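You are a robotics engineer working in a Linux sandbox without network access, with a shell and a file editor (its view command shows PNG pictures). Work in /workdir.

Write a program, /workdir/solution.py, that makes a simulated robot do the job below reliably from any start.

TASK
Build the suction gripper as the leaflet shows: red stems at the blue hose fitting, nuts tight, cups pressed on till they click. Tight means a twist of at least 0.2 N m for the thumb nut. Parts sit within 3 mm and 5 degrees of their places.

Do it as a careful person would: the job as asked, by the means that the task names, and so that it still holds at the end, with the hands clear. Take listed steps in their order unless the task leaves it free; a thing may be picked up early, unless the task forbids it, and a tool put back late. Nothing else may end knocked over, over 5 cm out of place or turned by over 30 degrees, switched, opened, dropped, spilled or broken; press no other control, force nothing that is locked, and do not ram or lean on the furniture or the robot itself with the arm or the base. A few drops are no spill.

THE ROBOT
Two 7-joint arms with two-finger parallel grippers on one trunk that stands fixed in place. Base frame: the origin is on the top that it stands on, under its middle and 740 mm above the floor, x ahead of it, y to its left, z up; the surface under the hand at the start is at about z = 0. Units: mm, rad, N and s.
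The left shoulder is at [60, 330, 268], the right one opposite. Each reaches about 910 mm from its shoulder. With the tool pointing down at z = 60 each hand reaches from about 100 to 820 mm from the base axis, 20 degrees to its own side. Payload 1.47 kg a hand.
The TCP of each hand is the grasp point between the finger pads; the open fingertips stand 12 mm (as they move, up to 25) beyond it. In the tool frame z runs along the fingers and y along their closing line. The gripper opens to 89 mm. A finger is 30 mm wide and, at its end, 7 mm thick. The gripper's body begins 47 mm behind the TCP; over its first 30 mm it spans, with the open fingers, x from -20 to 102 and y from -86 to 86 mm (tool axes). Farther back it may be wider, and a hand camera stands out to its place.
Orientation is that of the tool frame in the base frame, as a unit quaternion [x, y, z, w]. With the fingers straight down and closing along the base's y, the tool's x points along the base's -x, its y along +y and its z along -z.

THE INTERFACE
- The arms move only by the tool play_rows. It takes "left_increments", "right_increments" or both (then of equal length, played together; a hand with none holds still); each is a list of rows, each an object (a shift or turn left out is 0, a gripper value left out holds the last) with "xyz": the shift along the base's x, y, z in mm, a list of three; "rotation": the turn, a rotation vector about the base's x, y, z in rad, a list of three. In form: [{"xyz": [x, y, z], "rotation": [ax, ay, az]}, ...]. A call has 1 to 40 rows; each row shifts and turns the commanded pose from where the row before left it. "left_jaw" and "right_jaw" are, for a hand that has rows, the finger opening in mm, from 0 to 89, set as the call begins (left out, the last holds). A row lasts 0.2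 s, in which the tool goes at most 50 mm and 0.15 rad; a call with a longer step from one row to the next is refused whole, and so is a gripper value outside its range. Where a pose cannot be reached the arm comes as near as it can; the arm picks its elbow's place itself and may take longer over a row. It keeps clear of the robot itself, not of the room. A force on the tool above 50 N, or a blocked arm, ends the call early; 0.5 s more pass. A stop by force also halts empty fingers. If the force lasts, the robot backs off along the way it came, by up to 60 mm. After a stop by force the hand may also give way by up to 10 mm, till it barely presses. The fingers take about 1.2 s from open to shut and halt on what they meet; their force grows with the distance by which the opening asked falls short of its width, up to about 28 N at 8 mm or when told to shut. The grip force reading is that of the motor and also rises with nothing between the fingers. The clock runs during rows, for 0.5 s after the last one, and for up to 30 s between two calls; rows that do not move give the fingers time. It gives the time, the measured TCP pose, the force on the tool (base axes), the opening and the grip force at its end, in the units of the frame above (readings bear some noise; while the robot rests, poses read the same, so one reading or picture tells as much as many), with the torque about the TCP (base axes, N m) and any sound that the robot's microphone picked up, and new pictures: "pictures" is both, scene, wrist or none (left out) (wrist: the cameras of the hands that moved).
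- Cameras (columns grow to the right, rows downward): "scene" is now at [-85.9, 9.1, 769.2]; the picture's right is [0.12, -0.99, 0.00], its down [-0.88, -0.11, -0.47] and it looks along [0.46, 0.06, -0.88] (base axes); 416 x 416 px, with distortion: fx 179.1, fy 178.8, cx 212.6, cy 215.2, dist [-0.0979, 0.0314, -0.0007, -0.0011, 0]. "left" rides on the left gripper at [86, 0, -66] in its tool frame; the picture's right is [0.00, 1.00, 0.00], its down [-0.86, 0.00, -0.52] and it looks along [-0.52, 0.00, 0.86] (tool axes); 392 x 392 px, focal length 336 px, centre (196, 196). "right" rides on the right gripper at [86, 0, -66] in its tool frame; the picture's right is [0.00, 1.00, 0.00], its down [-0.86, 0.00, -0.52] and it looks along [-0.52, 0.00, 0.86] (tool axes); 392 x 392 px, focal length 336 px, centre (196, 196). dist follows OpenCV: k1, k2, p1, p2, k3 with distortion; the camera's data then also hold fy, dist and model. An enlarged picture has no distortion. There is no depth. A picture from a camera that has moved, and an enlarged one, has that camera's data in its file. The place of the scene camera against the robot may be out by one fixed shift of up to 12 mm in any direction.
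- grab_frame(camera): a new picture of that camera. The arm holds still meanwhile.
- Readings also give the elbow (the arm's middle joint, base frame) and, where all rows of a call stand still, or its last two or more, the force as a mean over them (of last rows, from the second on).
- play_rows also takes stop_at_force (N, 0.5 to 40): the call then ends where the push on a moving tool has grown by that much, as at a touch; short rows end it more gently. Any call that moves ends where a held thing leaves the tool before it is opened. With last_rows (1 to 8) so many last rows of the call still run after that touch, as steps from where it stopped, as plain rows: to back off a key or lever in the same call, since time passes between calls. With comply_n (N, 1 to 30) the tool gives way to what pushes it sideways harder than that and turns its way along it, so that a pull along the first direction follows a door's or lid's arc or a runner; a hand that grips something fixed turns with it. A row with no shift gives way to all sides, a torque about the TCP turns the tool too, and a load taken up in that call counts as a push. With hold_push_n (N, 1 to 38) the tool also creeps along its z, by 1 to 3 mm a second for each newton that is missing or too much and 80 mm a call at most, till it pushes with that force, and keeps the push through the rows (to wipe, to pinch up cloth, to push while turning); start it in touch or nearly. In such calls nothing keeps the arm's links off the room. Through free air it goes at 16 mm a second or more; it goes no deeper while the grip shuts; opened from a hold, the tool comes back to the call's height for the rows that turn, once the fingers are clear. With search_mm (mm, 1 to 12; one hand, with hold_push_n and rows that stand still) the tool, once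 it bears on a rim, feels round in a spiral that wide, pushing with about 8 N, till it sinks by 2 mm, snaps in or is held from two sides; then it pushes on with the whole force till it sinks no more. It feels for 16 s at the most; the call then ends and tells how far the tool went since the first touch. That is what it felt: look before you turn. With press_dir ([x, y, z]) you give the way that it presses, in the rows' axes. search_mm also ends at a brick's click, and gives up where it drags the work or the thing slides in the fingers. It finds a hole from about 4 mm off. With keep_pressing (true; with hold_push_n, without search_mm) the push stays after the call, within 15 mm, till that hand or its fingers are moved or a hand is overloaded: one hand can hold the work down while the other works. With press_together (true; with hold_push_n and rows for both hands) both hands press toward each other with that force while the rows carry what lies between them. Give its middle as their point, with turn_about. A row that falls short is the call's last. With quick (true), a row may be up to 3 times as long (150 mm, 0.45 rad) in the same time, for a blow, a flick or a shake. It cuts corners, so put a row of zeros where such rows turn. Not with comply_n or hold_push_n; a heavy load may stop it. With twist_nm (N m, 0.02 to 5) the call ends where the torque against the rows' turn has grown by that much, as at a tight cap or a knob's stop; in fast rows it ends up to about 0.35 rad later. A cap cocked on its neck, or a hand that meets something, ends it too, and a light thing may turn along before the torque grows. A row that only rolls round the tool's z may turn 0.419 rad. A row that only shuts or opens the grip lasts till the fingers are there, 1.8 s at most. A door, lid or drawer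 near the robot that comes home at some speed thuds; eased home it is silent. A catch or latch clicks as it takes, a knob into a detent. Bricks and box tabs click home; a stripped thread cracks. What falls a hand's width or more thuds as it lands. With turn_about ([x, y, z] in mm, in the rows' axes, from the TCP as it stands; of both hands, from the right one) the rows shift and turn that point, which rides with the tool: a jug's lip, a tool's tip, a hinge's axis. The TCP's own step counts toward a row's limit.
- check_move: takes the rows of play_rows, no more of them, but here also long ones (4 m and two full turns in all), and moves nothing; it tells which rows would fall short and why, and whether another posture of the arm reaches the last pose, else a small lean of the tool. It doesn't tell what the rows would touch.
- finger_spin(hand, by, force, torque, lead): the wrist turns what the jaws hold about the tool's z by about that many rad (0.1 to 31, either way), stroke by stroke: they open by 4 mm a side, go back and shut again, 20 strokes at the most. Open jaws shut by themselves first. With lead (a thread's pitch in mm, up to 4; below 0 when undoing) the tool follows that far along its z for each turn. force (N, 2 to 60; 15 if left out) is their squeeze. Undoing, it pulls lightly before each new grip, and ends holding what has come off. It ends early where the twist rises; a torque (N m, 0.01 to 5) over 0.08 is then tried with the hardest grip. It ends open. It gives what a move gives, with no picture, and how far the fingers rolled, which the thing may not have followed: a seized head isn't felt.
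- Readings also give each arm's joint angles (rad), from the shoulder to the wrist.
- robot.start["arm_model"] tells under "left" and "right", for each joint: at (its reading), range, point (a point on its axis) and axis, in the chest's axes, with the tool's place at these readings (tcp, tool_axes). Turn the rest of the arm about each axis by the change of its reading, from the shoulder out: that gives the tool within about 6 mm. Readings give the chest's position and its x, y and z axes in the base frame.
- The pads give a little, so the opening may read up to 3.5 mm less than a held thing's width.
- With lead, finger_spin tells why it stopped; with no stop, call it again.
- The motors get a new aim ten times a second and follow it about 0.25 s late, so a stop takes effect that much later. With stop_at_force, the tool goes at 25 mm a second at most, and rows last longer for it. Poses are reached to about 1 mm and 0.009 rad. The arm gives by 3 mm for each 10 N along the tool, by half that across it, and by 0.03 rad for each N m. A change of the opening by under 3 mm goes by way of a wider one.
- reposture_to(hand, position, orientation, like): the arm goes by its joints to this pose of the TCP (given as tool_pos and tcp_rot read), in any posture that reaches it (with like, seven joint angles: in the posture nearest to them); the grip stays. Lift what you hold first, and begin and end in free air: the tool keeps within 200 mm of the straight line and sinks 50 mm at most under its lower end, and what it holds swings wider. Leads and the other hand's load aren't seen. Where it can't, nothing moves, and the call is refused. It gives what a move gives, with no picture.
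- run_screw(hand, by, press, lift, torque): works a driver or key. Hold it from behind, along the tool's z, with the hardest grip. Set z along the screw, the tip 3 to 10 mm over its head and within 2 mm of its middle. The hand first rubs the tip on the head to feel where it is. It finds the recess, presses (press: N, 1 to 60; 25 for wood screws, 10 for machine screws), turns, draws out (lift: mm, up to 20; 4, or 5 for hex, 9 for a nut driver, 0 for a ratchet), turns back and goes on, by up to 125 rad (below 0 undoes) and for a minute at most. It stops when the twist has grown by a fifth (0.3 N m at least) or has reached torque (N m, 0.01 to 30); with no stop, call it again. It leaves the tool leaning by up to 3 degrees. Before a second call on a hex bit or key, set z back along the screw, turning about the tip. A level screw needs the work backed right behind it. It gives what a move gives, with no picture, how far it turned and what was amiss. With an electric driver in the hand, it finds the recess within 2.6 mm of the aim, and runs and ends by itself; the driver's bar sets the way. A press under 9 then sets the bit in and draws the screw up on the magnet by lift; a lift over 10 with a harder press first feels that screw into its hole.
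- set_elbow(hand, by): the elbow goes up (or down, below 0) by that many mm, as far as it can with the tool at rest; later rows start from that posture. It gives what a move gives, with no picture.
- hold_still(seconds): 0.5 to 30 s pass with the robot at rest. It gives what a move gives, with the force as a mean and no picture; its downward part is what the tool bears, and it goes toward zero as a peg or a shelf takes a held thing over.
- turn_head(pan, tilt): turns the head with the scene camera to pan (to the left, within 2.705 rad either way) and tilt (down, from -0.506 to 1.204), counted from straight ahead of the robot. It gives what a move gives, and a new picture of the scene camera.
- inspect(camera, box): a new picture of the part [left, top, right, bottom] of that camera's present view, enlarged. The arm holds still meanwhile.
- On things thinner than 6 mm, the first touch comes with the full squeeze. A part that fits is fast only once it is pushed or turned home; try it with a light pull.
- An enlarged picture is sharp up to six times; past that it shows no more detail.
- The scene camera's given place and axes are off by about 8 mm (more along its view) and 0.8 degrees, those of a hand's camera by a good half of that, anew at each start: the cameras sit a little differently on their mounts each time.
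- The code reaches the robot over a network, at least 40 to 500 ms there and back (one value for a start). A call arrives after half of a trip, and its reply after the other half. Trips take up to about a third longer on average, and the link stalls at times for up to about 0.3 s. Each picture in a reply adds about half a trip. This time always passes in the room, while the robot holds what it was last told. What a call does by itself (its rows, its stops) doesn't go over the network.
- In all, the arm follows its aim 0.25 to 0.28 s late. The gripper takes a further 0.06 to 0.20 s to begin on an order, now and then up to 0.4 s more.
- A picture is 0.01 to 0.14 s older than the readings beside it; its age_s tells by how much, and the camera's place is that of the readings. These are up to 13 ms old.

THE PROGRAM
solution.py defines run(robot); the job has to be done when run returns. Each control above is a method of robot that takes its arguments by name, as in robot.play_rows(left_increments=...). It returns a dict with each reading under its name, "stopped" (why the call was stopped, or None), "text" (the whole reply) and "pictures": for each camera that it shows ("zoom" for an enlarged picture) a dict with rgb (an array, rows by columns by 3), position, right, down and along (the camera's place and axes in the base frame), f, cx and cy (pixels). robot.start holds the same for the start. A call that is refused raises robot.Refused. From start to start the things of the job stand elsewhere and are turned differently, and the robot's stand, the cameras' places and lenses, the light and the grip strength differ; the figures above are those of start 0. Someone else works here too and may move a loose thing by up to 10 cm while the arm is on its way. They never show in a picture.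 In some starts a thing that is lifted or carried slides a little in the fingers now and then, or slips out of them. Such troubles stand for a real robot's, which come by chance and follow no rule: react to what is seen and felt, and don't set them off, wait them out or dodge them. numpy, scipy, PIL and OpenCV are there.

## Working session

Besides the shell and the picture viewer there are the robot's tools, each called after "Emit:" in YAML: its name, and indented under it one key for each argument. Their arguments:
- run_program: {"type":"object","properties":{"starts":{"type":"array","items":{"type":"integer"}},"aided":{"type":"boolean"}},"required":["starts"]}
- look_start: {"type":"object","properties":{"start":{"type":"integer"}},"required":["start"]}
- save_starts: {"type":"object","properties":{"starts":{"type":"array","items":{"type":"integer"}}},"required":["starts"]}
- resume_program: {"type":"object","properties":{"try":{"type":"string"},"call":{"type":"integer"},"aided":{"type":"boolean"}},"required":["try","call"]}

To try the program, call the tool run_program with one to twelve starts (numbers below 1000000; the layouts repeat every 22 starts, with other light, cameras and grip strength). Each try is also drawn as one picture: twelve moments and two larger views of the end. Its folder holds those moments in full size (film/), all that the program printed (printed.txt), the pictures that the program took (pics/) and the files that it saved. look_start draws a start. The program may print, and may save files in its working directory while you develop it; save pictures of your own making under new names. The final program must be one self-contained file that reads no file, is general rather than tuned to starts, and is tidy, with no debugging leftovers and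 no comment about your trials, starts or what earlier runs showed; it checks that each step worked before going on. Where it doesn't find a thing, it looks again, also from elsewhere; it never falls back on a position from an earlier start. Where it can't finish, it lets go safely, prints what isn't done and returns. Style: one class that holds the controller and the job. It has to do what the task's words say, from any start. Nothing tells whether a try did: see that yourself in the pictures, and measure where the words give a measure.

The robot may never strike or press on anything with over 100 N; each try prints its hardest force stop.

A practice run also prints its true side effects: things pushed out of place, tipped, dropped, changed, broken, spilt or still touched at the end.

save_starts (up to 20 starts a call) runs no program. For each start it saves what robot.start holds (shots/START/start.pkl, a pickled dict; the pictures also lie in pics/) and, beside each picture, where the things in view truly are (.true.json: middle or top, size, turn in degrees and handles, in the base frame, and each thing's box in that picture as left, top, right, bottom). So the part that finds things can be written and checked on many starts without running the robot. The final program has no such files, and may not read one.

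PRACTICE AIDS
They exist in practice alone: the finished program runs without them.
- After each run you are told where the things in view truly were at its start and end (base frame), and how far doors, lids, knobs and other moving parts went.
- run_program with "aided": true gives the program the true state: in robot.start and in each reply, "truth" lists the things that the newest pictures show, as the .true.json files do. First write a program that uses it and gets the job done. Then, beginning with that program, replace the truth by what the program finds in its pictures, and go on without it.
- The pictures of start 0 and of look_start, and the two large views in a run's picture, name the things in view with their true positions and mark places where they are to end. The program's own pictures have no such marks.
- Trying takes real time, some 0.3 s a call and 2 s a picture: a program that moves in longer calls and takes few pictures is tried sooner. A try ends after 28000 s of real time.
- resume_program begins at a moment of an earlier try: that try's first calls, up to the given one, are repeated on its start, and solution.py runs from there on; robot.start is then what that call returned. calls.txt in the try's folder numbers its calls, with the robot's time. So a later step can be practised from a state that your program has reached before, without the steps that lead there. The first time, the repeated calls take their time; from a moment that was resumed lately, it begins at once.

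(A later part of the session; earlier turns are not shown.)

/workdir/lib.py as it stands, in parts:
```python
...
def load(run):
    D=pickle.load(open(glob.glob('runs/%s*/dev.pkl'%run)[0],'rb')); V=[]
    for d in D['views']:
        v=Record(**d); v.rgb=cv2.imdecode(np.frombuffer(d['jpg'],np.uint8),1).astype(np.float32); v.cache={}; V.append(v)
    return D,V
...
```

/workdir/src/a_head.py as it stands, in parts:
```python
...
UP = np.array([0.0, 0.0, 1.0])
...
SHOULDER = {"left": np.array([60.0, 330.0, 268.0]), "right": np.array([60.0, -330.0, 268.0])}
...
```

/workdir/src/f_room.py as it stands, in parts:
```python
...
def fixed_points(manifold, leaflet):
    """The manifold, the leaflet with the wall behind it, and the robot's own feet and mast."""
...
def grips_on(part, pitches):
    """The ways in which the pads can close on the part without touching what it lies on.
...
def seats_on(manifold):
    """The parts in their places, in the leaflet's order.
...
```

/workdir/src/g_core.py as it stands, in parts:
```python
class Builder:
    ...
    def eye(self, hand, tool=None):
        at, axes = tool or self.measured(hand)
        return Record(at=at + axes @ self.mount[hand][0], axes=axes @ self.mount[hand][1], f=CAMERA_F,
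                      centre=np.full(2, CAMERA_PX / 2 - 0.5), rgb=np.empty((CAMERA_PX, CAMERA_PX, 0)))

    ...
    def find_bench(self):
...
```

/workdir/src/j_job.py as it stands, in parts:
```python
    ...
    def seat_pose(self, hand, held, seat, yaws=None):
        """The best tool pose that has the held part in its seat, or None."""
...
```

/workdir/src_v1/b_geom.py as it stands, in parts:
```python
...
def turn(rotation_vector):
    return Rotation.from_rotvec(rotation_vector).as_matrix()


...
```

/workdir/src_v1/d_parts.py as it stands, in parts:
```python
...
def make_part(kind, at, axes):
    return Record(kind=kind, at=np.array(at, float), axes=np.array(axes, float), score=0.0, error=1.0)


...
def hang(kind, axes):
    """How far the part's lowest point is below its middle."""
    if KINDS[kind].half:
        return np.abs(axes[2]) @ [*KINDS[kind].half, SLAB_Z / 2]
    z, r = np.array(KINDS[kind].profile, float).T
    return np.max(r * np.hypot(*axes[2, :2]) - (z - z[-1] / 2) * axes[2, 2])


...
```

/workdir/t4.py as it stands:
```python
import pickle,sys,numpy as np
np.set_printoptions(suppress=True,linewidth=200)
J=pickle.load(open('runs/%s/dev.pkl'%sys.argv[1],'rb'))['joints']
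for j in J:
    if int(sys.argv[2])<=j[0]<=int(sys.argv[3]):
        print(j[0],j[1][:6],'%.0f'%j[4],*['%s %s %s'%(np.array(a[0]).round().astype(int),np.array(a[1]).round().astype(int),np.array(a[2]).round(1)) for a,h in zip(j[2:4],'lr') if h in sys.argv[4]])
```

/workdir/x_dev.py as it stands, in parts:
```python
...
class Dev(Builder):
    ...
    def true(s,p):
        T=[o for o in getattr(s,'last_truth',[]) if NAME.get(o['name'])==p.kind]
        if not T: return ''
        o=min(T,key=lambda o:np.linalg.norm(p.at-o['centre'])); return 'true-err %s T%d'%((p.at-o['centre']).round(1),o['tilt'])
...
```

```bash
cd /workdir && cat lib.py t_seat.py; ls shots | tr '\n' ' '; cat src/c_manifold.py src/c_manifold0.py | head -140
```

```text
import glob,pickle,json,time,sys
from PIL import Image
exec(compile(''.join(open(f).read() for f in sorted(glob.glob('src/[a-y]_*.py'))),'solution.py','exec'))
np.set_printoptions(precision=2,suppress=True,linewidth=200)
def toview(l):
    v=Record(**l); v.rgb=l['rgb'].astype(np.float32); v.cache={}; return v
def grid(ims,out='v/a.png',cols=4,size=392):
    rows=(len(ims)+cols-1)//cols
    im=Image.new('RGB',(cols*size,rows*size))
    for i,a in enumerate(ims): im.paste(Image.fromarray(np.clip(a,0,255).astype(np.uint8)).resize((size,size),Image.LANCZOS),((i%cols)*size,(i//cols)*size))
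    im.save(out)
def draw(view,parts,scale=1):
    im=cv2.resize(np.clip(view.rgb,0,255).astype(np.uint8),None,fx=scale,fy=scale,interpolation=cv2.INTER_CUBIC)
    for p in parts:
        for u,v in (project(view,edges_of(p,view,1.0)[0])+.5)*scale-.5: cv2.circle(im,(int(round(u)),int(round(v))),0 if scale<2 else 1,(0,255,0),-1)
        u,v=project(view,p.at)*scale; cv2.putText(im,'%s %.2f'%(p.kind[:3],p.score),(int(u)+10,int(v)-12),0,.4*max(1,scale*.6),(255,0,255))
    return im
def show(p): return '%s %s tilt %.1f az %.0f sc %.2f'%(p.kind,p.at.round(1),np.degrees(np.arccos(np.clip(p.axes[2,2],-1,1))),np.degrees(heading(p.axes[:,0 if p.kind=='bar' else 2])),p.score)
def load(run):
    D=pickle.load(open(glob.glob('runs/%s*/dev.pkl'%run)[0],'rb')); V=[]
    for d in D['views']:
        v=Record(**d); v.rgb=cv2.imdecode(np.frombuffer(d['jpg'],np.uint8),1).astype(np.float32); v.cache={}; V.append(v)
    return D,V
def label(im,t):
    im=np.ascontiguousarray(np.clip(im,0,255).astype(np.uint8)); cv2.putText(im,t,(4,14),0,.45,(255,255,0),1); return im
def heldof(v):
    return [carried(p,*v.tool) for p in v.held.values() if p] if hasattr(v,'tool') else []
from lib import *
for run in ('009','011','014'):
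    D,V=load(run); seats=seats_on(D['m'])
    for v in V:
        if v.why=='is_seated' or (run=='014' and v.n in(603,640)):
            seat=min(seats[:4] if run=='009' and v.n<290 else seats[4:8] if run!='014' and v.n<420 else seats[8:10] if run=='011' else seats[10:],key=lambda s:np.linalg.norm((s.at-v.tool[0])[:2]))
            out=[]
            for dz in (0,-3,-7):
                s=make_part(seat.kind,seat.at+UP*dz,seat.axes)
                f=fit_part(s,[v],(0.5,0.5,4,0.03,0.03,0.02),reaches=(4,3,2,1.2,1))
                out.append('%s s%.2f T%.1f'%((f.at-s.at).round(1),f.score,np.degrees(tilt_of(f))))
            print(run,v.n,seat.kind,' | '.join(out))
0 1 10 11 12 13 14 15 16 17 18 19 2 3 4 5 6 7 8 9 

# ---------------------------------------------------------------------------- seeing the manifold
def port_places(manifold):
    return np.array([on_floor_plan(manifold, i * PORT_X, j * ROW_Y, PLATE_Z) for i, j in CORNERS])


def find_ports(view, manifold):
    """The manifold's pose from the pattern of its four ports, searched round a rough pose."""
    step = 0.7
    grey, places, _ = top_view(view, log_grey(view), manifold, 105, 84, PLATE_Z, step)
    r = np.hypot(*np.mgrid[-16:17, -16:17]) * step
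    inside, outside = (r < PORT_RIM).astype(np.float32), ((r > PORT_RIM + 0.8) & (r < 11)).astype(np.float32)
    around = cv2.filter2D(grey, -1, outside / outside.sum())
    spread = np.sqrt(np.maximum(cv2.filter2D(grey * grey, -1, outside / outside.sum()) - around ** 2, 0))
    hole = np.clip(around - cv2.filter2D(grey, -1, inside / inside.sum()) - 2 * spread, 0, 0.3)
    hole = cv2.GaussianBlur(hole, (0, 0), 1.5)
    best = (0.0, None)
    for yaw in np.arange(-0.2, 0.2, 0.015):
        shifts = np.array([on_floor_plan((0, 0, yaw), i * PORT_X, j * ROW_Y, 0)[1::-1] for i, j in CORNERS]) / step
        score = np.prod([ndimage.shift(hole, -np.round(s), order=0) for s in shifts], 0) ** 0.25
        k = np.unravel_index(np.argmax(score), score.shape)
        if score[k] > best[0]:
            best = (score[k], np.array([*places[k][:2], manifold[2] + yaw]))
    return best[1] if best[0] > 0.02 else None


def rim_centre(view, place):
    """The middle of a port's rim, from a place that is right to about a millimetre."""
    ring = np.array([level(a) for a in np.linspace(0, 2 * np.pi, 60, endpoint=False)])
    radii = np.arange(10.0, 5.0, -0.1)
    for _ in range(3):
        pixels = project(view, place + ring[:, None] * radii[None, :, None])
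        if not in_picture(view, pixels).all():
            return None
        grey = ndimage.gaussian_filter(sample(log_grey(view), pixels), (0.7, 1.0), mode=("wrap", "nearest"))
        change = np.abs(grey - np.median(grey[:, :12], 1, keepdims=True))
        points = []
        for d, line in zip(ring, change):
            first = np.argmax(line > 0.1)
            if 8 < first < len(radii) - 9:
                half = 0.5 * min(line[first:first + 8].max(), 0.6)
                k = max(np.argmax(line > half), 1)
                points.append(place + d * (radii[k] + 0.1 * (line[k] - half) / (line[k] - line[k - 1] + 1e-9)))
        if len(points) < 25:
            return None
        points = np.array(points)[:, :2]
        fit = least_squares(lambda c: np.linalg.norm(points - c, axis=1) - PORT_RIM, place[:2],
                            loss="cauchy", f_scale=0.15)
        place = np.array([*fit.x, PLATE_Z])
    return place if np.median(np.abs(fit.fun)) < 0.3 else None


def solve_mount(sightings, manifold):
    """The camera's place and axes on the hand, and the manifold's pose, from (tool place, tool axes, port, ray)."""
    def misses(x):
        ports = port_places(x[6:])
        out = []
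        for at, axes, port, ray in sightings:
            eye, d = at + axes @ (CAMERA_AT + x[:3]), axes @ CAMERA_AXES @ turn(x[3:6]) @ ray
            out.extend((eye + d * (PLATE_Z - eye[2]) / d[2] - ports[port])[:2])
        return np.concatenate([out, x[:3] * 0.01, x[3:6] * 5])

    fit = least_squares(misses, np.r_[np.zeros(6), manifold], x_scale=[1, 1, 1, .01, .01, .01, 1, 1, .01],
                        loss="soft_l1", f_scale=0.2)
    x = fit.x
    return (CAMERA_AT + x[:3], CAMERA_AXES @ turn(x[3:6])), x[6:], np.sqrt(np.mean(fit.fun[:-6] ** 2))


def box_mean(flat, step, half_x, half_y, x=0.0, y=0.0):
    """For each sample of a top view, the mean over a box that lies at (x, y) from it."""
    blurred = cv2.blur(flat, (2 * int(half_x / step) + 1, 2 * int(half_y / step) + 1))
    return np.roll(blurred, (-round(y / step), -round(x / step)), (0, 1))


def scan(view, images, middle, half, z, step, yaws, rate):
    """Tries a flat thing at every place round `middle` and every yaw; returns (rating, pose), the best first.

    `rate` turns the images' top views, their x along the thing, into a rating for each place.
    """
    found = []
    for yaw in yaws:
        flat, places, seen = top_view(view, np.dstack(images), (*middle[:2], yaw), half + 140, half + 140, z, step)
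        rating = rate(*cv2.split(flat))
        rating = rating * seen * (np.hypot(places[..., 0] - middle[0], places[..., 1] - middle[1]) < half)
        for _ in range(3):
            row, column = np.unravel_index(np.argmax(rating), rating.shape)
            found.append((float(rating[row, column]), np.array([*places[row, column, :2], yaw])))
            rating[max(row - 8, 0):row + 9, max(column - 8, 0):column + 9] = 0
    return sorted(found, key=lambda item: -item[0])


def find_manifold(view, middle, half):
    """Rough pose of the manifold: an evenly dark plate on the lighter bench, with a blue fitting at one end."""
    def rate(dark, blue):
        spread = np.sqrt(np.maximum(box_mean(dark * dark, 4, 80, 40) - box_mean(dark, 4, 80, 40) ** 2, 0))
        sides = [box_mean(dark, 4, *box) for box in ((100, 5, 0, 60), (100, 5, 0, -60), (5, 44, 118), (5, 44, -118))]
        plate = np.clip(sides - box_mean(dark, 4, 106, 46), 0, 0.7).mean(0) - spread
        fitting = box_mean(blue, 4, 12, 8, 128) - box_mean(blue, 4, 30, 8, 75)
        return np.maximum(plate, 0) * np.maximum(fitting, 0) ** 0.5

    blue = np.clip(np.log((view.rgb[..., 2] + 8) / (view.rgb[..., 0] + 8)) - 0.3, 0, 0.5)
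    rating, pose = scan(view, (log_grey(view), blue), middle, half, PLATE_Z - 5, 4.0, np.arange(-np.pi, np.pi, 0.06), rate)[0]
    return pose if rating > 0.03 else None


def find_leaflet(view, manifold, rough=None):
    """Pose of the leaflet's front foot (its x points away from the manifold): a pale slanted sheet beside it."""
    t = np.linspace(0.05, 0.95, 12)
    across, rise = np.r_[2 * t - 1, 2 * t - 1, -np.ones(12), np.ones(12)], np.r_[0 * t, 0 * t + 1, t, t]
    out_across, out_rise = np.repeat([0, 0, -1, 1], 12), np.repeat([-1, 1, 0, 0], 12)
    pale = (2 * np.log(view.rgb[..., :2].mean(2) + 8) - np.log(view.rgb[..., 2] + 8)).astype(np.float32)

    def rate(poses):
        pose = poses.T[:, :, None]
        inner, outer = [sample(pale, project(view, on_floor_plan(
            pose, (rise + s * out_rise / 282) * LEAFLET_DEPTH, across * LEAFLET_HALF + s * out_across,
            (rise + s * out_rise / 282) * LEAFLET_Z))) for s in ((-7, 9) if rough is None else (-2.5, 2.5))]
        return np.clip(inner - outer, -0.1, 0.35) @ np.repeat([2, 0.5, 1, 1], 12) / 54

    if rough is None:
        poses = np.array([[*on_floor_plan(manifold, x, side * y, 0)[:2], manifold[2] + side * np.pi / 2 + a]
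                          for side in (1, -1) for x in range(-200, 201, 10) for y in range(120, 360, 8)
                          for a in np.arange(-0.36, 0.37, 0.06)])
    else:
        poses = rough + np.mgrid[-36:37:2, -36:37:2, -0.1:0.1:0.01].reshape(3, -1).T
    ratings = np.concatenate([rate(chunk) for chunk in np.array_split(poses, 8)])
    return poses[np.argmax(ratings)] if ratings.max() > 0.08 else rough
```

```bash
cd /workdir && ls shots/5 shots/5/pics; python - <<'E'
import json,glob
d=json.load(open(glob.glob('shots/5/pics/*scene.true.json')[0]))
print(json.dumps(d)[:2500])
E
cat t_plan.py | head -30; python - <<'E'
import pickle
s=pickle.load(open('/workdir/shots/5/start.pkl','rb'))
print(s.keys()); import pprint; pprint.pprint(s['arm_model'],width=200)
E
```

```text
shots/5:
pics
start.pkl

shots/5/pics:
000_left.json
000_left.png
000_left.true.json
000_right.json
000_right.png
000_right.true.json
000_scene.json
000_scene.png
000_scene.true.json
{"time_s": 0.0, "things": [{"name": "dust filter", "centre": [419.0, 359.0, 9.0], "size": [12.0, 12.0, 18.0], "yaw": 12.0, "tilt": 0, "foot_top_z": [0.0, 18.0]}, {"name": "long stem", "centre": [283.0, -68.0, 34.0], "size": [24.0, 23.0, 67.0], "yaw": -116.0, "tilt": 0, "foot_top_z": [0.0, 67.0], "box": [240, 209, 246, 220]}, {"name": "long stem", "centre": [172.0, -4.0, 34.0], "size": [24.0, 23.0, 67.0], "yaw": 174.0, "tilt": 0, "foot_top_z": [0.0, 67.0], "box": [222, 234, 228, 243]}, {"name": "short stem", "centre": [294.0, -146.0, 25.0], "size": [24.0, 23.0, 49.0], "yaw": 148.0, "tilt": 0, "foot_top_z": [0.0, 49.0], "box": [257, 211, 265, 219]}, {"name": "short stem", "centre": [154.0, -222.0, 25.0], "size": [24.0, 23.0, 49.0], "yaw": 171.0, "tilt": 0, "foot_top_z": [0.0, 49.0], "box": [277, 245, 285, 253]},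 {"name": "clamp bar", "centre": [356.0, 416.0, 5.0], "size": [216.0, 26.0, 10.0], "yaw": -92.0, "tilt": 0, "foot_top_z": [0.0, 10.0], "box": [112, 187, 159, 198]}, {"name": "clamp bar", "centre": [337.0, -299.0, 5.0], "size": [216.0, 26.0, 10.0], "yaw": 98.0, "tilt": 0, "foot_top_z": [0.0, 10.0], "box": [271, 206, 321, 213]}, {"name": "thumb nut", "centre": [112.0, 26.0, 9.0], "size": [26.0, 26.0, 18.0], "yaw": 169.0, "tilt": 0, "foot_top_z": [0.0, 18.0], "box": [213, 250, 219, 257]}, {"name": "thumb nut", "centre": [281.0, 4.0, 9.0], "size": [26.0, 26.0, 18.0], "yaw": 105.0, "tilt": 0, "foot_top_z": [0.0, 18.0], "box": [222, 212, 228, 218]}, {"name": "suction cup", "centre": [334.0, 473.0, 13.0], "size": [33.0, 32.0, 26.0], "yaw": -114.0, "tilt": 0, "foot_top_z": [0.0, 26.0], "box": [116, 190, 125, 198]}, {"name": "thumb nut", "centre": [65.0, -137.0, 9.0], "size": [26.0, 26.0, 18.0], "yaw": 111.0, "tilt": 0, "foot_top_z": [0.0, 18.0], "box": [255, 267, 262, 274]}, {"name": "suction cup", "centre": [407.0, 398.0, 13.0], "size": [33.0, 32.0, 26.0], "yaw": 179.0, "tilt": 0, "foot_top_z": [0.0, 26.0], "box": [137, 178, 145, 186]}, {"name": "thumb nut", "centre": [197.0, -298.0, 9.0], "size": [26.0, 26.0, 18.0], "yaw": -116.0, "tilt": 0, "foot_top_z": [0.0, 18.0], "box": [296, 237, 303, 243]}, {"name": "suction cup", "centre": [388.0, 276.0, 13.0], "size": [33.0, 32.0, 26.0], "yaw": -30.0, "tilt": 0, "foot_top_z": [0.0, 26.0], "box": [161, 183, 170, 191]}, {"name": "leaflet", "centre": [548.0, 103.0, 133.0], "size": [420.0, 193.0, 265.0], "yaw": -88.0, "tilt": 0, "foot_top_z": [0.0, 265.0], "box": [153, 107, 264, 183]}, {"name": "parts board", "centre":
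from lib import *
S=pickle.load(open('shots/0/start.pkl','rb'))
b=Builder(Record(start=S)); b.manifold=np.array([302,90,np.pi/2]); b.leaflet=np.array([506,20,.1]); b.fixed=fixed_points(b.manifold,b.leaflet)
seats=seats_on(b.manifold)
for k,at,tilt,n in (('filter',[379,403],0,0),('filter',[154,416],0,0),('red stem',[338,-53],0,4),('nut',[270,-47],0,10),('bar',[407,-180],0,8),('cup',[456,315],0,14),('cup',[456,315],59,14),('cup',[456,315],87,14),('cup',[456,315],180,14),('filter',[379,403],90,0),('red stem',[338,-253],98,4),('grey stem',[338,-253],104,6),('nut',[338,-253],90,10),('nut',[338,-253],180,10)):
    ax=turn([0,np.radians(tilt),0]); p=make_part(k,[*at,hang(k,ax)],ax); t=time.time()
    g=b.best_grip(p,seats[n]); d=g is not None; g=g or b.best_grip(p,None)
    print(k,tilt,'direct' if d else 'relay',g and (g.hand,g.pose,g.jaw,round(g.cost,2)),'%.1fs'%(time.time()-t),end=' ')
    if g and not d:
        held=relative(p,g.pose[:3],axes_of(g.pose)); w=ways_down(held)[0]; q=carried(held,UP*w[2],tool_axes(0,w[1])); t=time.time()
        print('down pitch',w[1],'tilt %.0f drop %.1f'%(np.degrees(tilt_of(q)),q.at[2]-hang(k,q.axes)),next(b.free_spots(g.hand,held))[0],'%.1fs'%(time.time()-t),end='')
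    print()
dict_keys(['stopped', 'text', 't', 'left_tool_pos', 'left_tcp_rot', 'left_wrist_force', 'left_moment', 'left_grip_width', 'left_grip_force', 'left_joint angles', 'left_elbow', 'right_tool_pos', 'right_tcp_rot', 'right_wrist_force', 'right_moment', 'right_grip_width', 'right_grip_force', 'right_joint angles', 'right_elbow', 'chest position', 'chest axes', 'head pan, tilt', 'pictures', 'arm_model'])
{'left': {'at': [-0.65781, -0.44401, 0.20438, 2.08951, 0.08762, 1.48824, 2.66198],
          'axis': [[0.0, 0.0, -1.0], [-0.6113, 0.7914, 0.0], [0.3399, 0.2626, -0.9031], [-0.4536, 0.8869, 0.0872], [-0.884, -0.4602, 0.0825], [-0.4618, 0.887, 0.0], [0.0001, 0.0001, 1.0]],
          'point': [[60.0, 330.0, 0.0], [60.0, 330.0, 0.0], [-39.6, 253.1, 264.6], [3.7, 273.0, 286.7], [315.2, 427.6, 335.4], [315.2, 427.6, 335.4], [382.6, 462.6, 238.4]],
          'range': [[-3.05433, 3.05433], [-2.02458, 2.05949], [-3.05433, 3.05433], [-0.05236, 3.15905], [-3.05433, 3.05433], [-1.65806, 3.10669], [-3.05433, 3.05433]],
          'slides': [False, False, False, False, False, False, False],
          'tcp': [382.6, 462.6, 88.6],
          'tool_axes': [[-1.0, -0.0003, 0.0001], [-0.0003, 1.0, -0.0001], [-0.0001, -0.0001, -1.0]]},
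 'right': {'at': [0.7107, 0.01152, 0.09146, 1.58616, -0.00105, 1.54392, -2.33979],
           'axis': [[0.0, 0.0, 1.0], [-0.6524, 0.7579, 0.0], [0.0088, 0.0075, 0.9999], [-0.7189, 0.6951, 0.0011], [0.6949, 0.7186, -0.0269], [-0.7189, 0.6951, -0.0001], [0.0001, 0.0, -1.0]],
           'point': [[60.0, -330.0, 0.0], [60.0, -330.0, 0.0], [62.6, -327.8, 293.0], [99.1, -290.1, 292.4], [338.6, -42.5, 360.7], [338.6, -42.5, 360.7], [391.4, 12.2, 263.7]],
           'range': [[-3.05433, 3.05433], [-2.02458, 2.05949], [-3.05433, 3.05433], [-0.05236, 3.15905], [-3.05433, 3.05433], [-1.65806, 3.10669], [-3.05433, 3.05433]],
           'slides': [False, False, False, False, False, False, False],
           'tcp': [391.4, 12.2, 113.9],
           'tool_axes': [[-1.0, -0.0005, -0.0001], [-0.0005, 1.0, 0.0], [0.0001, 0.0, -1.0]]}}
```

```bash
cd /workdir && cat > lay.py <<'E'
from lib import *
NAME={'dust filter':'filter','long stem':'red stem','short stem':'grey stem','clamp bar':'bar','thumb nut':'nut','suction cup':'cup'}
def things(n):
    T=[]
    for f in glob.glob('shots/%d/pics/*.true.json'%n):
        for o in json.load(open(f))['things']:
            if not any(o['name']==q['name'] and o['centre']==q['centre'] for q in T): T.append(o)
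    return T
def layout(n):
    T=things(n); S=pickle.load(open('shots/%d/start.pkl'%n,'rb'))
    b=Builder(Record(start=S))
    m=[o for o in T if 'manifold' in o['name']][0]; l=[o for o in T if o['name']=='leaflet'][0]
    yaw=np.radians(m['yaw']); b.T=T; b.m=m; b.l=l
    return b
if __name__=='__main__':
    for n in range(20):
        b=layout(n); print(n,b.m['centre'],b.m['size'],b.m['yaw'],b.l['centre'],b.l['yaw'],sorted(set(o['name'] for o in b.T)-set(NAME)), b.readings['left_tool_pos'],b.readings['right_tool_pos'])
E
python lay.py; grep -h "calibrate -> ('left" runs/015*/log.txt | cut -c1-100
```

```text
  64   62.8  calibrate -> ('left', array([301.75,  90.35,   1.57]))
  28   24.9  calibrate -> ('left', array([ 302.1 , -209.79,    1.57]))
  32   27.6  calibrate -> ('left', array([301.88,  90.16,   1.57]))
  30   25.9  calibrate -> ('left', array([ 302.08, -109.79,    1.57]))
  62   76.3  calibrate -> ('left', array([301.79,  90.22,   1.57]))
  60   69.4  calibrate -> ('left', array([277.07, 133.05,   0.79]))
  32   30.2  calibrate -> ('left', array([ 302.  , -109.87,    1.57]))
  60   85.8  calibrate -> ('left', array([251.77, 140.16,   1.57]))
  32   32.4  calibrate -> ('left', array([252.  ,  40.04,   1.57]))
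  62   72.0  calibrate -> ('left', array([301.76,  90.06,   1.57]))
  62   76.8  calibrate -> ('left', array([301.87, 190.07,   1.57]))
  70   96.4  calibrate -> ('left', array([ 301.92, -209.88,    1.57]))Traceback (most recent call last):
  File "/workdir/lay.py", line 17, in <module>
    b=layout(n); print(n,b.m['centre'],b.m['size'],b.m['yaw'],b.l['centre'],b.l['yaw'],sorted(set(o['name'] for o in b.T)-set(NAME)), b.readings['left_tool_pos'],b.readings['right_tool_pos'])
  File "/workdir/lay.py", line 12, in layout
    m=[o for o in T if 'manifold' in o['name']][0]; l=[o for o in T if o['name']=='leaflet'][0]
      ~~~~~~~~~~~~~~~~~~~~~~~~~~~~~~~~~~~~~~~~~^^^
IndexError: list index out of range
```

```bash
cd /workdir && python - <<'E'
from lay import *
for n in range(20):
    T=things(n)
    print(n,[(o['name'],o['centre'],o['size'],o['yaw']) for o in T if o['name'] not in NAME], len([o for o in T if o['name'] in NAME]))
E
```

```text
0 [('leaflet', [602.0, 30.0, 133.0], [420.0, 193.0, 265.0], -84.0), ('steel parts dish', [637.0, 540.0, 21.0], [150.0, 146.0, 42.0], -90.0), ('parts board', [292.0, 375.0, 9.0], [220.0, 120.0, 17.0], -90.0)] 12
1 [('parts board', [292.0, 75.0, 9.0], [220.0, 120.0, 17.0], -90.0), ('leaflet', [620.0, -196.0, 133.0], [420.0, 193.0, 265.0], -92.0)] 12
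2 [] 16
3 [] 16
4 [('parts board', [292.0, 175.0, 9.0], [220.0, 120.0, 17.0], -90.0), ('leaflet', [617.0, -82.0, 133.0], [420.0, 193.0, 265.0], -87.0)] 13
5 [('leaflet', [548.0, 103.0, 133.0], [420.0, 193.0, 265.0], -88.0), ('parts board', [236.0, 412.0, 9.0], [220.0, 120.0, 17.0], -91.0)] 14
6 [] 16
7 [('leaflet', [619.0, 84.0, 133.0], [420.0, 193.0, 265.0], -94.0)] 15
8 [('leaflet', [632.0, 227.0, 133.0], [420.0, 193.0, 265.0], -90.0), ('parts board', [292.0, 475.0, 9.0], [220.0, 120.0, 17.0], -90.0)] 14
9 [('leaflet', [578.0, -328.0, 133.0], [420.0, 193.0, 265.0], -84.0), ('parts board', [186.0, 15.0, 9.0], [220.0, 120.0, 17.0], -75.0)] 13
10 [] 16
11 [('leaflet', [594.0, -164.0, 133.0], [420.0, 193.0, 265.0], -93.0), ('torch', [667.0, -550.0, 22.0], [167.0, 44.0, 44.0], -104.0), ('parts board', [229.0, 168.0, 9.0], [220.0, 120.0, 17.0], -81.0)] 13
12 [] 16
13 [('parts board', [278.0, 232.0, 9.0], [220.0, 120.0, 17.0], -96.0), ('leaflet', [597.0, -106.0, 133.0], [420.0, 193.0, 265.0], -88.0)] 14
14 [] 16
15 [('leaflet', [607.0, 139.0, 133.0], [420.0, 193.0, 265.0], -90.0), ('steel parts dish', [637.0, 640.0, 21.0], [150.0, 146.0, 42.0], -90.0)] 13
16 [('leaflet', [536.0, 178.0, 133.0], [420.0, 193.0, 265.0], -94.0)] 15
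17 [('leaflet', [562.0, -82.0, 133.0], [420.0, 193.0, 265.0], -92.0)] 15
18 [('parts board', [292.0, 475.0, 9.0], [220.0, 120.0, 17.0], -90.0)] 15
19 [('parts board', [292.0, 175.0, 9.0], [220.0, 120.0, 17.0], -90.0), ('leaflet', [613.0, -134.0, 133.0], [420.0, 193.0, 265.0], -91.0)] 14
```

```bash
cd /workdir && cat > lay.py <<'E'
from lib import *
import os
NAME={'dust filter':'filter','long stem':'red stem','short stem':'grey stem','clamp bar':'bar','thumb nut':'nut','suction cup':'cup'}
def things(n):
    T=[]
    for f in glob.glob('shots/%d/pics/*.true.json'%n):
        for o in json.load(open(f))['things']:
            if not any(o['name']==q['name'] and o['centre']==q['centre'] for q in T): T.append(o)
    return T
def layout(n):
    T=things(n); S=pickle.load(open('shots/%d/start.pkl'%n,'rb'))
    b=Builder(Record(start=S,Refused=KeyError))
    f='shots/%d/bench.pkl'%n
    if not os.path.exists(f):
        b.find_bench(); m=b.manifold; l=b.leaflet
        for r in glob.glob('runs/01[56]_start%d/dev.pkl'%n):
            D=pickle.load(open(r,'rb')); m,l=D['m'],D['leaflet']
        pickle.dump((m,l),open(f,'wb'))
    b.manifold,b.leaflet=pickle.load(open(f,'rb')); b.fixed=fixed_points(b.manifold,b.leaflet); b.seats=seats_on(b.manifold)
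    for o in T:
        if o['name'] in NAME:
            k=NAME[o['name']]; ax=turn(UP*np.radians(o['yaw'])); p=make_part(k,[*o['centre'][:2],hang(k,ax)],ax); p.score=.9; b.loose.append(p)
        if o['name']=='parts board': b.board=make_part('board',[*o['centre'][:2],5],turn(UP*np.radians(o['yaw'])))
    return b
if __name__=='__main__':
    for n in range(20):
        b=layout(n); out=[]
        for k,seat in enumerate(b.seats):
            part=make_part(seat.kind,[300,0,hang(seat.kind,np.eye(3))],np.eye(3))
            held=next(grips_on(part,(0.0,)))[1]
            loose=b.loose; b.loose=[]
            ok=[b.seat_pose(h,held,seat) for h in SHOULDER]; b.loose=loose
            out.append(''.join(h[0] if p is not None else '-' for h,p in zip(SHOULDER,ok)))
            b.fitted[k]=seat
        print(n,b.manifold,b.leaflet,' '.join(out),flush=True)
E
python lay.py
```

```text
0 [301.75  90.35   1.57] [514.15  19.41   0.12] lr lr lr lr lr lr lr lr lr lr lr lr lr lr lr lr lr lr
1 [ 302.06 -209.81    1.57] [ 531.39 -196.07   -0.03] lr lr lr lr lr lr lr lr lr lr lr lr lr lr lr lr lr lr
2 [301.79  90.22   1.57] [536.81  52.39   0.03] lr lr lr lr lr lr lr lr lr lr lr lr lr lr lr lr lr lr
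3 [277.07 133.05   0.79] [481.15  42.02  -0.9 ] lr lr lr lr lr lr lr lr lr lr lr lr lr lr lr lr lr lr
4 [ 302.06 -109.93    1.57] [521.92 -87.     0.04] lr lr lr lr lr lr lr lr lr lr lr lr lr lr lr lr lr lr
5 [251.77 140.16   1.57] [461.46  95.83   0.05] -r lr lr lr lr lr lr lr lr lr -- lr lr lr lr lr lr lr
6 [252.09  39.85   1.57] [482.56  58.51  -0.02] lr lr lr lr lr lr lr lr lr lr lr lr lr lr lr lr lr lr
7 [301.82  90.17   1.57] [529.77  91.6   -0.07] lr lr lr lr lr lr lr lr lr lr lr lr lr lr lr lr lr lr
8 [301.87 190.07   1.57] [540.01 227.55  -0.01] lr lr lr lr lr lr lr lr lr lr lr lr lr lr lr lr lr lr
9 [ 302.01 -209.88    1.57] [ 489.5  -329.78    0.11] lr lr lr lr lr lr lr lr lr lr lr lr lr lr lr lr lr lr
10 [302.09  90.02   1.57] [523.7   16.07  -0.  ] lr lr lr lr lr lr lr lr lr lr lr lr lr lr lr lr lr lr
11 [ 301.87 -110.02    1.57] [ 497.02 -163.95   -0.07] lr lr lr lr lr lr lr lr lr lr lr lr lr lr lr lr lr lr
12 [318.32  87.31   1.66] [535.24  86.29  -0.03] lr lr lr lr lr lr lr lr lr lr lr lr lr lr lr lr lr lr
13 [302.12  -4.77   1.6 ] [ 505.08 -109.21    0.03] lr lr lr lr lr lr lr lr lr lr lr lr lr lr lr lr lr lr
14 [312.81 187.6    1.6 ] [539.49  93.82   0.03] lr lr lr lr lr lr lr lr lr lr lr lr lr lr lr lr lr lr
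15 [308.82 187.49   1.6 ] [518.39 133.25   0.03] lr lr lr lr lr lr lr lr lr lr lr lr lr lr lr lr lr lr
16 [250.16 137.85   1.6 ] [441.26 173.14  -0.03] -r lr lr lr lr lr lr lr lr lr -- lr lr lr lr lr lr lr
17 [255.69 -62.08   1.6 ] [480.43 -85.88  -0.03] lr lr lr lr lr lr lr lr lr lr lr lr lr lr lr lr lr lr
18 [305.58 186.58   1.66] [540.19 167.03   0.03] lr lr lr lr lr lr lr lr lr lr lr lr lr lr lr lr lr lr
19 [ 321.21 -116.29    1.6 ] [ 545.95 -140.09   -0.03] lr lr lr lr lr lr lr lr lr lr lr lr lr lr lr lr lr lr
```

```bash
cd /workdir && grep -h -A6 "put_in -> True" runs/016_start9/log.txt | grep -B3 -A6 finger_spin | cut -c1-420 | head -30; grep -n finger_spin runs/016_start9/calls.txt | head -3; python - <<'E'
import pickle,numpy as np
J=pickle.load(open('/workdir/runs/016_start9/dev.pkl','rb'))['joints']
for i,j in enumerate(J):
    if j[1]=='finger_spin':
        for k in (J[i-1],j): print(k[0],k[1],k[4],k[2][2],k[3][2])
E
grep -h "check:" runs/01[56]*/log.txt | sed 's/.*check: //' | sed 's/[0-9.]\+/N/g' | sort | uniq -c | sort -rn | head -20
```

```text
--
 542  961.6   put_in -> True [ 0.39 -0.95  6.51]
 543  965.0      > play_rows {'hold_push_n': 4, 'twist_nm': 0.15} |  | F [-2.8, -1.1, 3.7] M [-0.02, 0.06, 0.01] w 25.1 z 109.3
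 548 1038.0      > finger_spin {'hand': 'right', 'by': 25, 'lead': 1.0, 'torque': 0.4} | fingers rolled: 19.199 strokes: 7 | F [0.7, 0.7, -0.3] M [-0.04, -0.01, -0.01] w 38.4 z 106.6
 549 1100.0      > finger_spin {'hand': 'right', 'by': 25, 'lead': 1.0, 'torque': 0.4} | fingers rolled: 15.708 strokes: 6 | F [0.5, 0.3, -1.0] M [-0.01, 0.0, 0.01] w 38.4 z 104.8
 550 1134.0      > finger_spin {'hand': 'right', 'by': 25, 'lead': 1.0, 'torque': 0.4} | fingers rolled: 1.501 strokes: 4 stopped: the twist at the wrist rose to the torque asked for | F [-0.5, -0.1, -0.2] M [0.02, 0.02, 0.03] w 38.7 z 104.6
 553 1211.6      > finger_spin {'hand': 'right', 'by': 25, 'lead': 1.0, 'torque': 0.4} | fingers rolled: 13.404 strokes: 8 | F [-0.1, -0.2, -0.6] M [0.0, 0.02, -0.04] w 39.1 z 100.2
 554 1276.6      > finger_spin {'hand': 'right', 'by': 25, 'lead': 1.0, 'torque': 0.4} | fingers rolled: 9.477 strokes: 8 | F [0.0, 0.0, 0.4] M [0.01, -0.02, 0.02] w 37.7 z 98.1
--
 631 1465.8   put_in -> True [-0.11 -1.08  6.17]
 632 1469.5     > play_rows {'hold_push_n': 4, 'twist_nm': 0.15} |  | F [-0.5, 0.8, 4.5] M [0.02, 0.03, 0.01] w 26.2 z 108.7
 636 1473.7   confirm -> 11 True true-err [-0.2  1.2  0. ] T0
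 636 1473.7  install -> True
 636 1473.7  install 12 nut [ 272.2 -304.9   81. ] T0 s0.00 real 1916
548:548 1038.0 s finger_spin
549:549 1100.0 s finger_spin
550:550 1134.0 s finger_spin
547 play_rows 973.5 [0.262, -0.269, -0.094, 2.061, -0.024, 1.347, -0.436] [0.674, -0.393, 0.127, 2.796, 0.073, 0.733, -0.052]
548 finger_spin 1038.0 [0.262, -0.269, -0.094, 2.061, -0.024, 1.347, -0.436] [-0.04, -0.559, 0.878, 2.772, 0.6, 0.84, 3.028]
548 finger_spin 1038.0 [0.262, -0.269, -0.094, 2.061, -0.024, 1.347, -0.436] [-0.04, -0.559, 0.878, 2.772, 0.6, 0.84, 3.028]
549 finger_spin 1100.0 [0.262, -0.269, -0.093, 2.061, -0.024, 1.347, -0.436] [-0.056, -0.572, 0.906, 2.779, 0.623, 0.833, 3.028]
549 finger_spin 1100.0 [0.262, -0.269, -0.093, 2.061, -0.024, 1.347, -0.436] [-0.056, -0.572, 0.906, 2.779, 0.623, 0.833, 3.028]
550 finger_spin 1134.0 [0.262, -0.269, -0.093, 2.061, -0.024, 1.347, -0.436] [0.483, -0.394, 0.33, 2.805, 0.195, 0.716, 0.255]
552 play_rows 1137.7 [0.262, -0.269, -0.093, 2.061, -0.024, 1.347, -0.436] [0.473, -0.396, 0.344, 2.803, 0.199, 0.717, 0.309]
553 finger_spin 1211.6 [0.262, -0.269, -0.093, 2.061, -0.024, 1.347, -0.436] [0.314, -0.407, 0.517, 2.801, 0.298, 0.716, 1.075]
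553 finger_spin 1211.6 [0.262, -0.269, -0.093, 2.061, -0.024, 1.347, -0.436] [0.314, -0.407, 0.517, 2.801, 0.298, 0.716, 1.075]
554 finger_spin 1276.6 [0.262, -0.269, -0.093, 2.061, -0.024, 1.347, -0.436] [0.29, -0.394, 0.538, 2.794, 0.311, 0.716, 1.094]
554 finger_spin 1276.6 [0.262, -0.269, -0.093, 2.061, -0.024, 1.347, -0.436] [0.29, -0.394, 0.538, 2.794, 0.311, 0.716, 1.094]
555 finger_spin 1305.3 [0.262, -0.269, -0.093, 2.061, -0.024, 1.347, -0.436] [0.25, -0.407, 0.583, 2.796, 0.344, 0.721, 1.346]
557 play_rows 1309.4 [0.262, -0.269, -0.093, 2.061, -0.024, 1.347, -0.436] [0.241, -0.408, 0.593, 2.796, 0.351, 0.723, 1.398]
558 finger_spin 1321.6 [0.262, -0.269, -0.093, 2.061, -0.024, 1.347, -0.436] [0.202, -0.419, 0.637, 2.796, 0.38, 0.726, 1.604]
  10397 (row N: the arm would meet the other arm; short by N mm and N rad; another posture of the arm reaches the last pose)
     14 (row N: the arm would meet the robot's body; short by N mm and N rad; another posture of the arm reaches the last pose)
      2 (row N: the arm would meet the robot's body; short by N mm and N rad; no clear posture reaches the last pose from here)
```

```bash
cd /workdir && head -150 runs/016_start3/log.txt | cut -c1-200 | sed -n 18,70p; python t4.py 016_start3 150 330 lr | cut -c1-220
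```

```text
  41   48.0   travel failed right [ 442.13 -448.21  320.     -5.04    0.  ] strain 0.00
  41   48.0   travel failed right [ 420.18 -503.99  320.     -5.19    0.  ] strain 0.00
  41   48.0   travel failed right [ 390.13 -555.86  320.     -5.34    0.  ] strain 0.00
  41   48.0   travel failed right [ 352.68 -602.66  320.     -5.49    0.  ] strain 0.00
  41   48.0   travel failed right [ 308.64 -643.33  320.     -5.64    0.  ] strain 0.00
  41   48.0   travel failed right [ 259.03 -676.97  320.     -5.79    0.  ] strain 0.00
  41   48.0   travel failed right [ 204.94 -702.82  320.     -5.94    0.  ] strain 0.00
  41   48.0   travel failed right [ 147.6  -720.29  320.     -6.09    0.  ] strain 0.00
  45   52.4   travel failed right [ 442.13 -448.21  320.     -5.04    0.  ] strain 0.00
  45   52.4   travel failed right [ 420.18 -503.99  320.     -5.19    0.  ] strain 0.00
  45   52.4   travel failed right [ 390.13 -555.86  320.     -5.34    0.  ] strain 0.00
  45   52.4   travel failed right [ 352.68 -602.66  320.     -5.49    0.  ] strain 0.00
  45   52.4   travel failed right [ 308.64 -643.33  320.     -5.64    0.  ] strain 0.00
  45   52.4   travel failed right [ 259.03 -676.97  320.     -5.79    0.  ] strain 0.00
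  45   52.4   travel failed right [ 204.94 -702.82  320.     -5.94    0.  ] strain 0.00
  45   52.4   travel failed right [ 147.6  -720.29  320.     -6.09    0.  ] strain 0.00
  49   57.9   travel failed right [ 442.13 -448.21  320.     -5.04    0.  ] strain 0.00
  49   57.9   travel failed right [ 420.18 -503.99  320.     -5.19    0.  ] strain 0.00
  49   57.9   travel failed right [ 390.13 -555.86  320.     -5.34    0.  ] strain 0.00
  49   57.9   travel failed right [ 352.68 -602.66  320.     -5.49    0.  ] strain 0.00
  49   57.9   travel failed right [ 308.64 -643.33  320.     -5.64    0.  ] strain 0.00
  49   57.9   travel failed right [ 259.03 -676.97  320.     -5.79    0.  ] strain 0.00
  49   57.9   travel failed right [ 204.94 -702.82  320.     -5.94    0.  ] strain 0.00
  49   57.9   travel failed right [ 147.6  -720.29  320.     -6.09    0.  ] strain 0.00
  53   63.5   travel failed right [ 442.13 -448.21  320.     -5.04    0.  ] strain 0.00
  53   63.5   travel failed right [ 420.18 -503.99  320.     -5.19    0.  ] strain 0.00
  53   63.5   travel failed right [ 390.13 -555.86  320.     -5.34    0.  ] strain 0.00
  53   63.5   travel failed right [ 352.68 -602.66  320.     -5.49    0.  ] strain 0.00
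  53   63.5   travel failed right [ 308.64 -643.33  320.     -5.64    0.  ] strain 0.00
  53   63.5   travel failed right [ 259.03 -676.97  320.     -5.79    0.  ] strain 0.00
  53   63.5   travel failed right [ 204.94 -702.82  320.     -5.94    0.  ] strain 0.00
  53   63.5   travel failed right [ 147.6  -720.29  320.     -6.09    0.  ] strain 0.00
  58   69.7   travel failed right [ 442.13 -448.21  320.     -5.04    0.  ] strain 0.00
  58   69.7   travel failed right [ 420.18 -503.99  320.     -5.19    0.  ] strain 0.00
  58   69.7   travel failed right [ 390.13 -555.86  320.     -5.34    0.  ] strain 0.00
  58   69.7   travel failed right [ 352.68 -602.66  320.     -5.49    0.  ] strain 0.00
  58   69.7   travel failed right [ 308.64 -643.33  320.     -5.64    0.  ] strain 0.00
  58   69.7   travel failed right [ 259.03 -676.97  320.     -5.79    0.  ] strain 0.00
  58   69.7   travel failed right [ 204.94 -702.82  320.     -5.94    0.  ] strain 0.00
  58   69.7   travel failed right [ 147.6  -720.29  320.     -6.09    0.  ] strain 0.00
  62   74.2   travel failed right [ 442.13 -448.21  320.     -5.04    0.  ] strain 0.00
  62   74.2   travel failed right [ 420.18 -503.99  320.     -5.19    0.  ] strain 0.00
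  62   74.2   travel failed right [ 390.13 -555.86  320.     -5.34    0.  ] strain 0.00
  62   74.2   travel failed right [ 352.68 -602.66  320.     -5.49    0.  ] strain 0.00
  62   74.2   travel failed right [ 308.64 -643.33  320.     -5.64    0.  ] strain 0.00
  62   74.2   travel failed right [ 259.03 -676.97  320.     -5.79    0.  ] strain 0.00
  62   74.2   travel failed right [ 204.94 -702.82  320.     -5.94    0.  ] strain 0.00
  62   74.2   travel failed right [ 147.6  -720.29  320.     -6.09    0.  ] strain 0.00
  66   79.3  calibrate -> ('left', array([277.13, 133.12,   0.78]))
  72   87.8   travel failed right [ 442.13 -448.21  320.     -5.04    0.  ] strain 0.00
  72   87.8   travel failed right [ 420.18 -503.99  320.     -5.19    0.  ] strain 0.00
  72   87.8   travel failed right [ 390.13 -555.86  320.     -5.34    0.  ] strain 0.00
  72   87.8   travel failed right [ 352.68 -602.66  320.     -5.49    0.  ] strain 0.00
```

```bash
cd /workdir && ls runs/016_start3 | head; grep -v "travel failed" runs/016_start3/log.txt | head -42 | cut -c1-200; ls runs/016_start3/film | head -20
```

```text
calls.txt
dev.pkl
film
film.png
log.txt
pics
printed.txt
solution.py
  26   27.2  calibrate -> ('right', array([277.15, 132.78,   0.79]))
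  66   79.3  calibrate -> ('left', array([277.13, 133.12,   0.78]))
  81   87.8  survey -> leaflet [479.15  40.02  -0.9 ] board (array([471.69, 342.94,   5.  ]), 45, 0.94)
        cup [535.7 193.8  13. ] T0 s0.90
        cup [459.4 153.1  13. ] T0 s0.89
        nut [157.1 -34.8   9. ] T0 s0.80
        nut [167.4  61.9   9. ] T0 s0.79
        red stem [194.2  17.9  33.5] T0 s0.71
        filter [381.8 457.5   9. ] T0 s0.86
        filter [313.5 341.1   9. ] T0 s0.80
        nut [ 87.6 185.4   9. ] T0 s0.71
        cup [560.6 435.7  13. ] T0 s0.90
        cup [521.5 314.4  13. ] T0 s0.90
        filter [391.1 214.6   9. ] T0 s0.86
        nut [  18.1 -135.     9. ] T0 s0.85
        grey stem [ 139.1 -163.6   24.5] T0 s0.81
        grey stem [ 110.7 -119.9   24.5] T0 s0.84
        bar [ 188.6 -217.1    5. ] T0 s0.83
        red stem [ 94.  -31.8  33.5] T0 s0.64
  81   87.8  install 0 filter [281.4 179.8  50. ] T0 s0.00 real 156
  88  129.9   examine -> True left filter [390.6 214.2   9. ] T0 s0.92 true-err [-0.4  0.2  0. ] T0
  97  150.1    check_held -> at [-5.71 -0.05 24.05] axis [-0.25 -0.   -0.97] s0.78 true-err [ 0.  -0.6 -0.1] T0
  97  150.1   take -> True direct False left pose [404.06 214.19  29.89   3.14  -0.25] jaw 27 cost 4.1 w 11.5
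  97  150.1   set_down left
 109  173.2    check_held -> at [-5.72 -0.09 24.07] axis [-0.25 -0.   -0.97] s0.78 true-err [-0.4 -0.1  0.5] T0
 111  177.8      > play_rows {'stop_at_force': 2} | stopped in row 7 (left hand): force | F [0.2, -1.0, -0.1] M [0.0, 0.03, 0.02] w 11.5 z 31.2
 114  181.6   set_down -> filter [234.6 -79.    9.3] T0 s0.00 pitch -0.25
 115  181.6      check: (row 1: the arm would meet the other arm; short by 14.0 mm and 0.0 rad; another posture of the arm reaches the last pose)
 116  181.6      check: (row 1: the arm would meet the other arm; short by 14.0 mm and 0.0 rad; another posture of the arm reaches the last pose)
 117  181.6      check: (row 1: the arm would meet the other arm; short by 14.0 mm and 0.0 rad; another posture of the arm reaches the last pose)
 118  181.6      check: (row 1: the arm would meet the other arm; short by 14.0 mm and 0.0 rad; another posture of the arm reaches the last pose)
 119  181.6      check: (row 1: the arm would meet the other arm; short by 14.0 mm and 0.0 rad; another posture of the arm reaches the last pose)
 120  181.6      check: (row 1: the arm would meet the other arm; short by 14.0 mm and 0.0 rad; another posture of the arm reaches the last pose)
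 121  181.6      check: (row 1: the arm would meet the other arm; short by 12.0 mm and 0.0 rad; another posture of the arm reaches the last pose)
 122  181.6      check: (row 1: the arm would meet the other arm; short by 14.0 mm and 0.0 rad; another posture of the arm reaches the last pose)
 123  181.6      check: (row 1: the arm would meet the other arm; short by 50.0 mm and 0.0 rad; another posture of the arm reaches the last pose)
 124  181.6      check: (row 1: the arm would meet the other arm; short by 14.0 mm and 0.0 rad; another posture of the arm reaches the last pose)
 125  181.6      check: (row 1: the arm would meet the other arm; short by 50.0 mm and 0.0 rad; another posture of the arm reaches the last pose)
 126  181.6      check: (row 1: the arm would meet the other arm; short by 14.0 mm and 0.0 rad; another posture of the arm reaches the last pose)
 127  181.6      check: (row 1: the arm would meet the other arm; short by 14.0 mm and 0.0 rad; another posture of the arm reaches the last pose)
 128  181.6      check: (row 1: the arm would meet the other arm; short by 14.0 mm and 0.0 rad; another posture of the arm reaches the last pose)
 129  181.6      check: (row 1: the arm would meet the other arm; short by 14.0 mm and 0.0 rad; another posture of the arm reaches the last pose)
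00_0s.png
01_90s.png
02_242s.png
03_556s.png
04_842s.png
05_1278s.png
06_1741s.png
07_2252s.png
08_2766s.png
09_3398s.png
10_4172s.png
11_5043s.png
```

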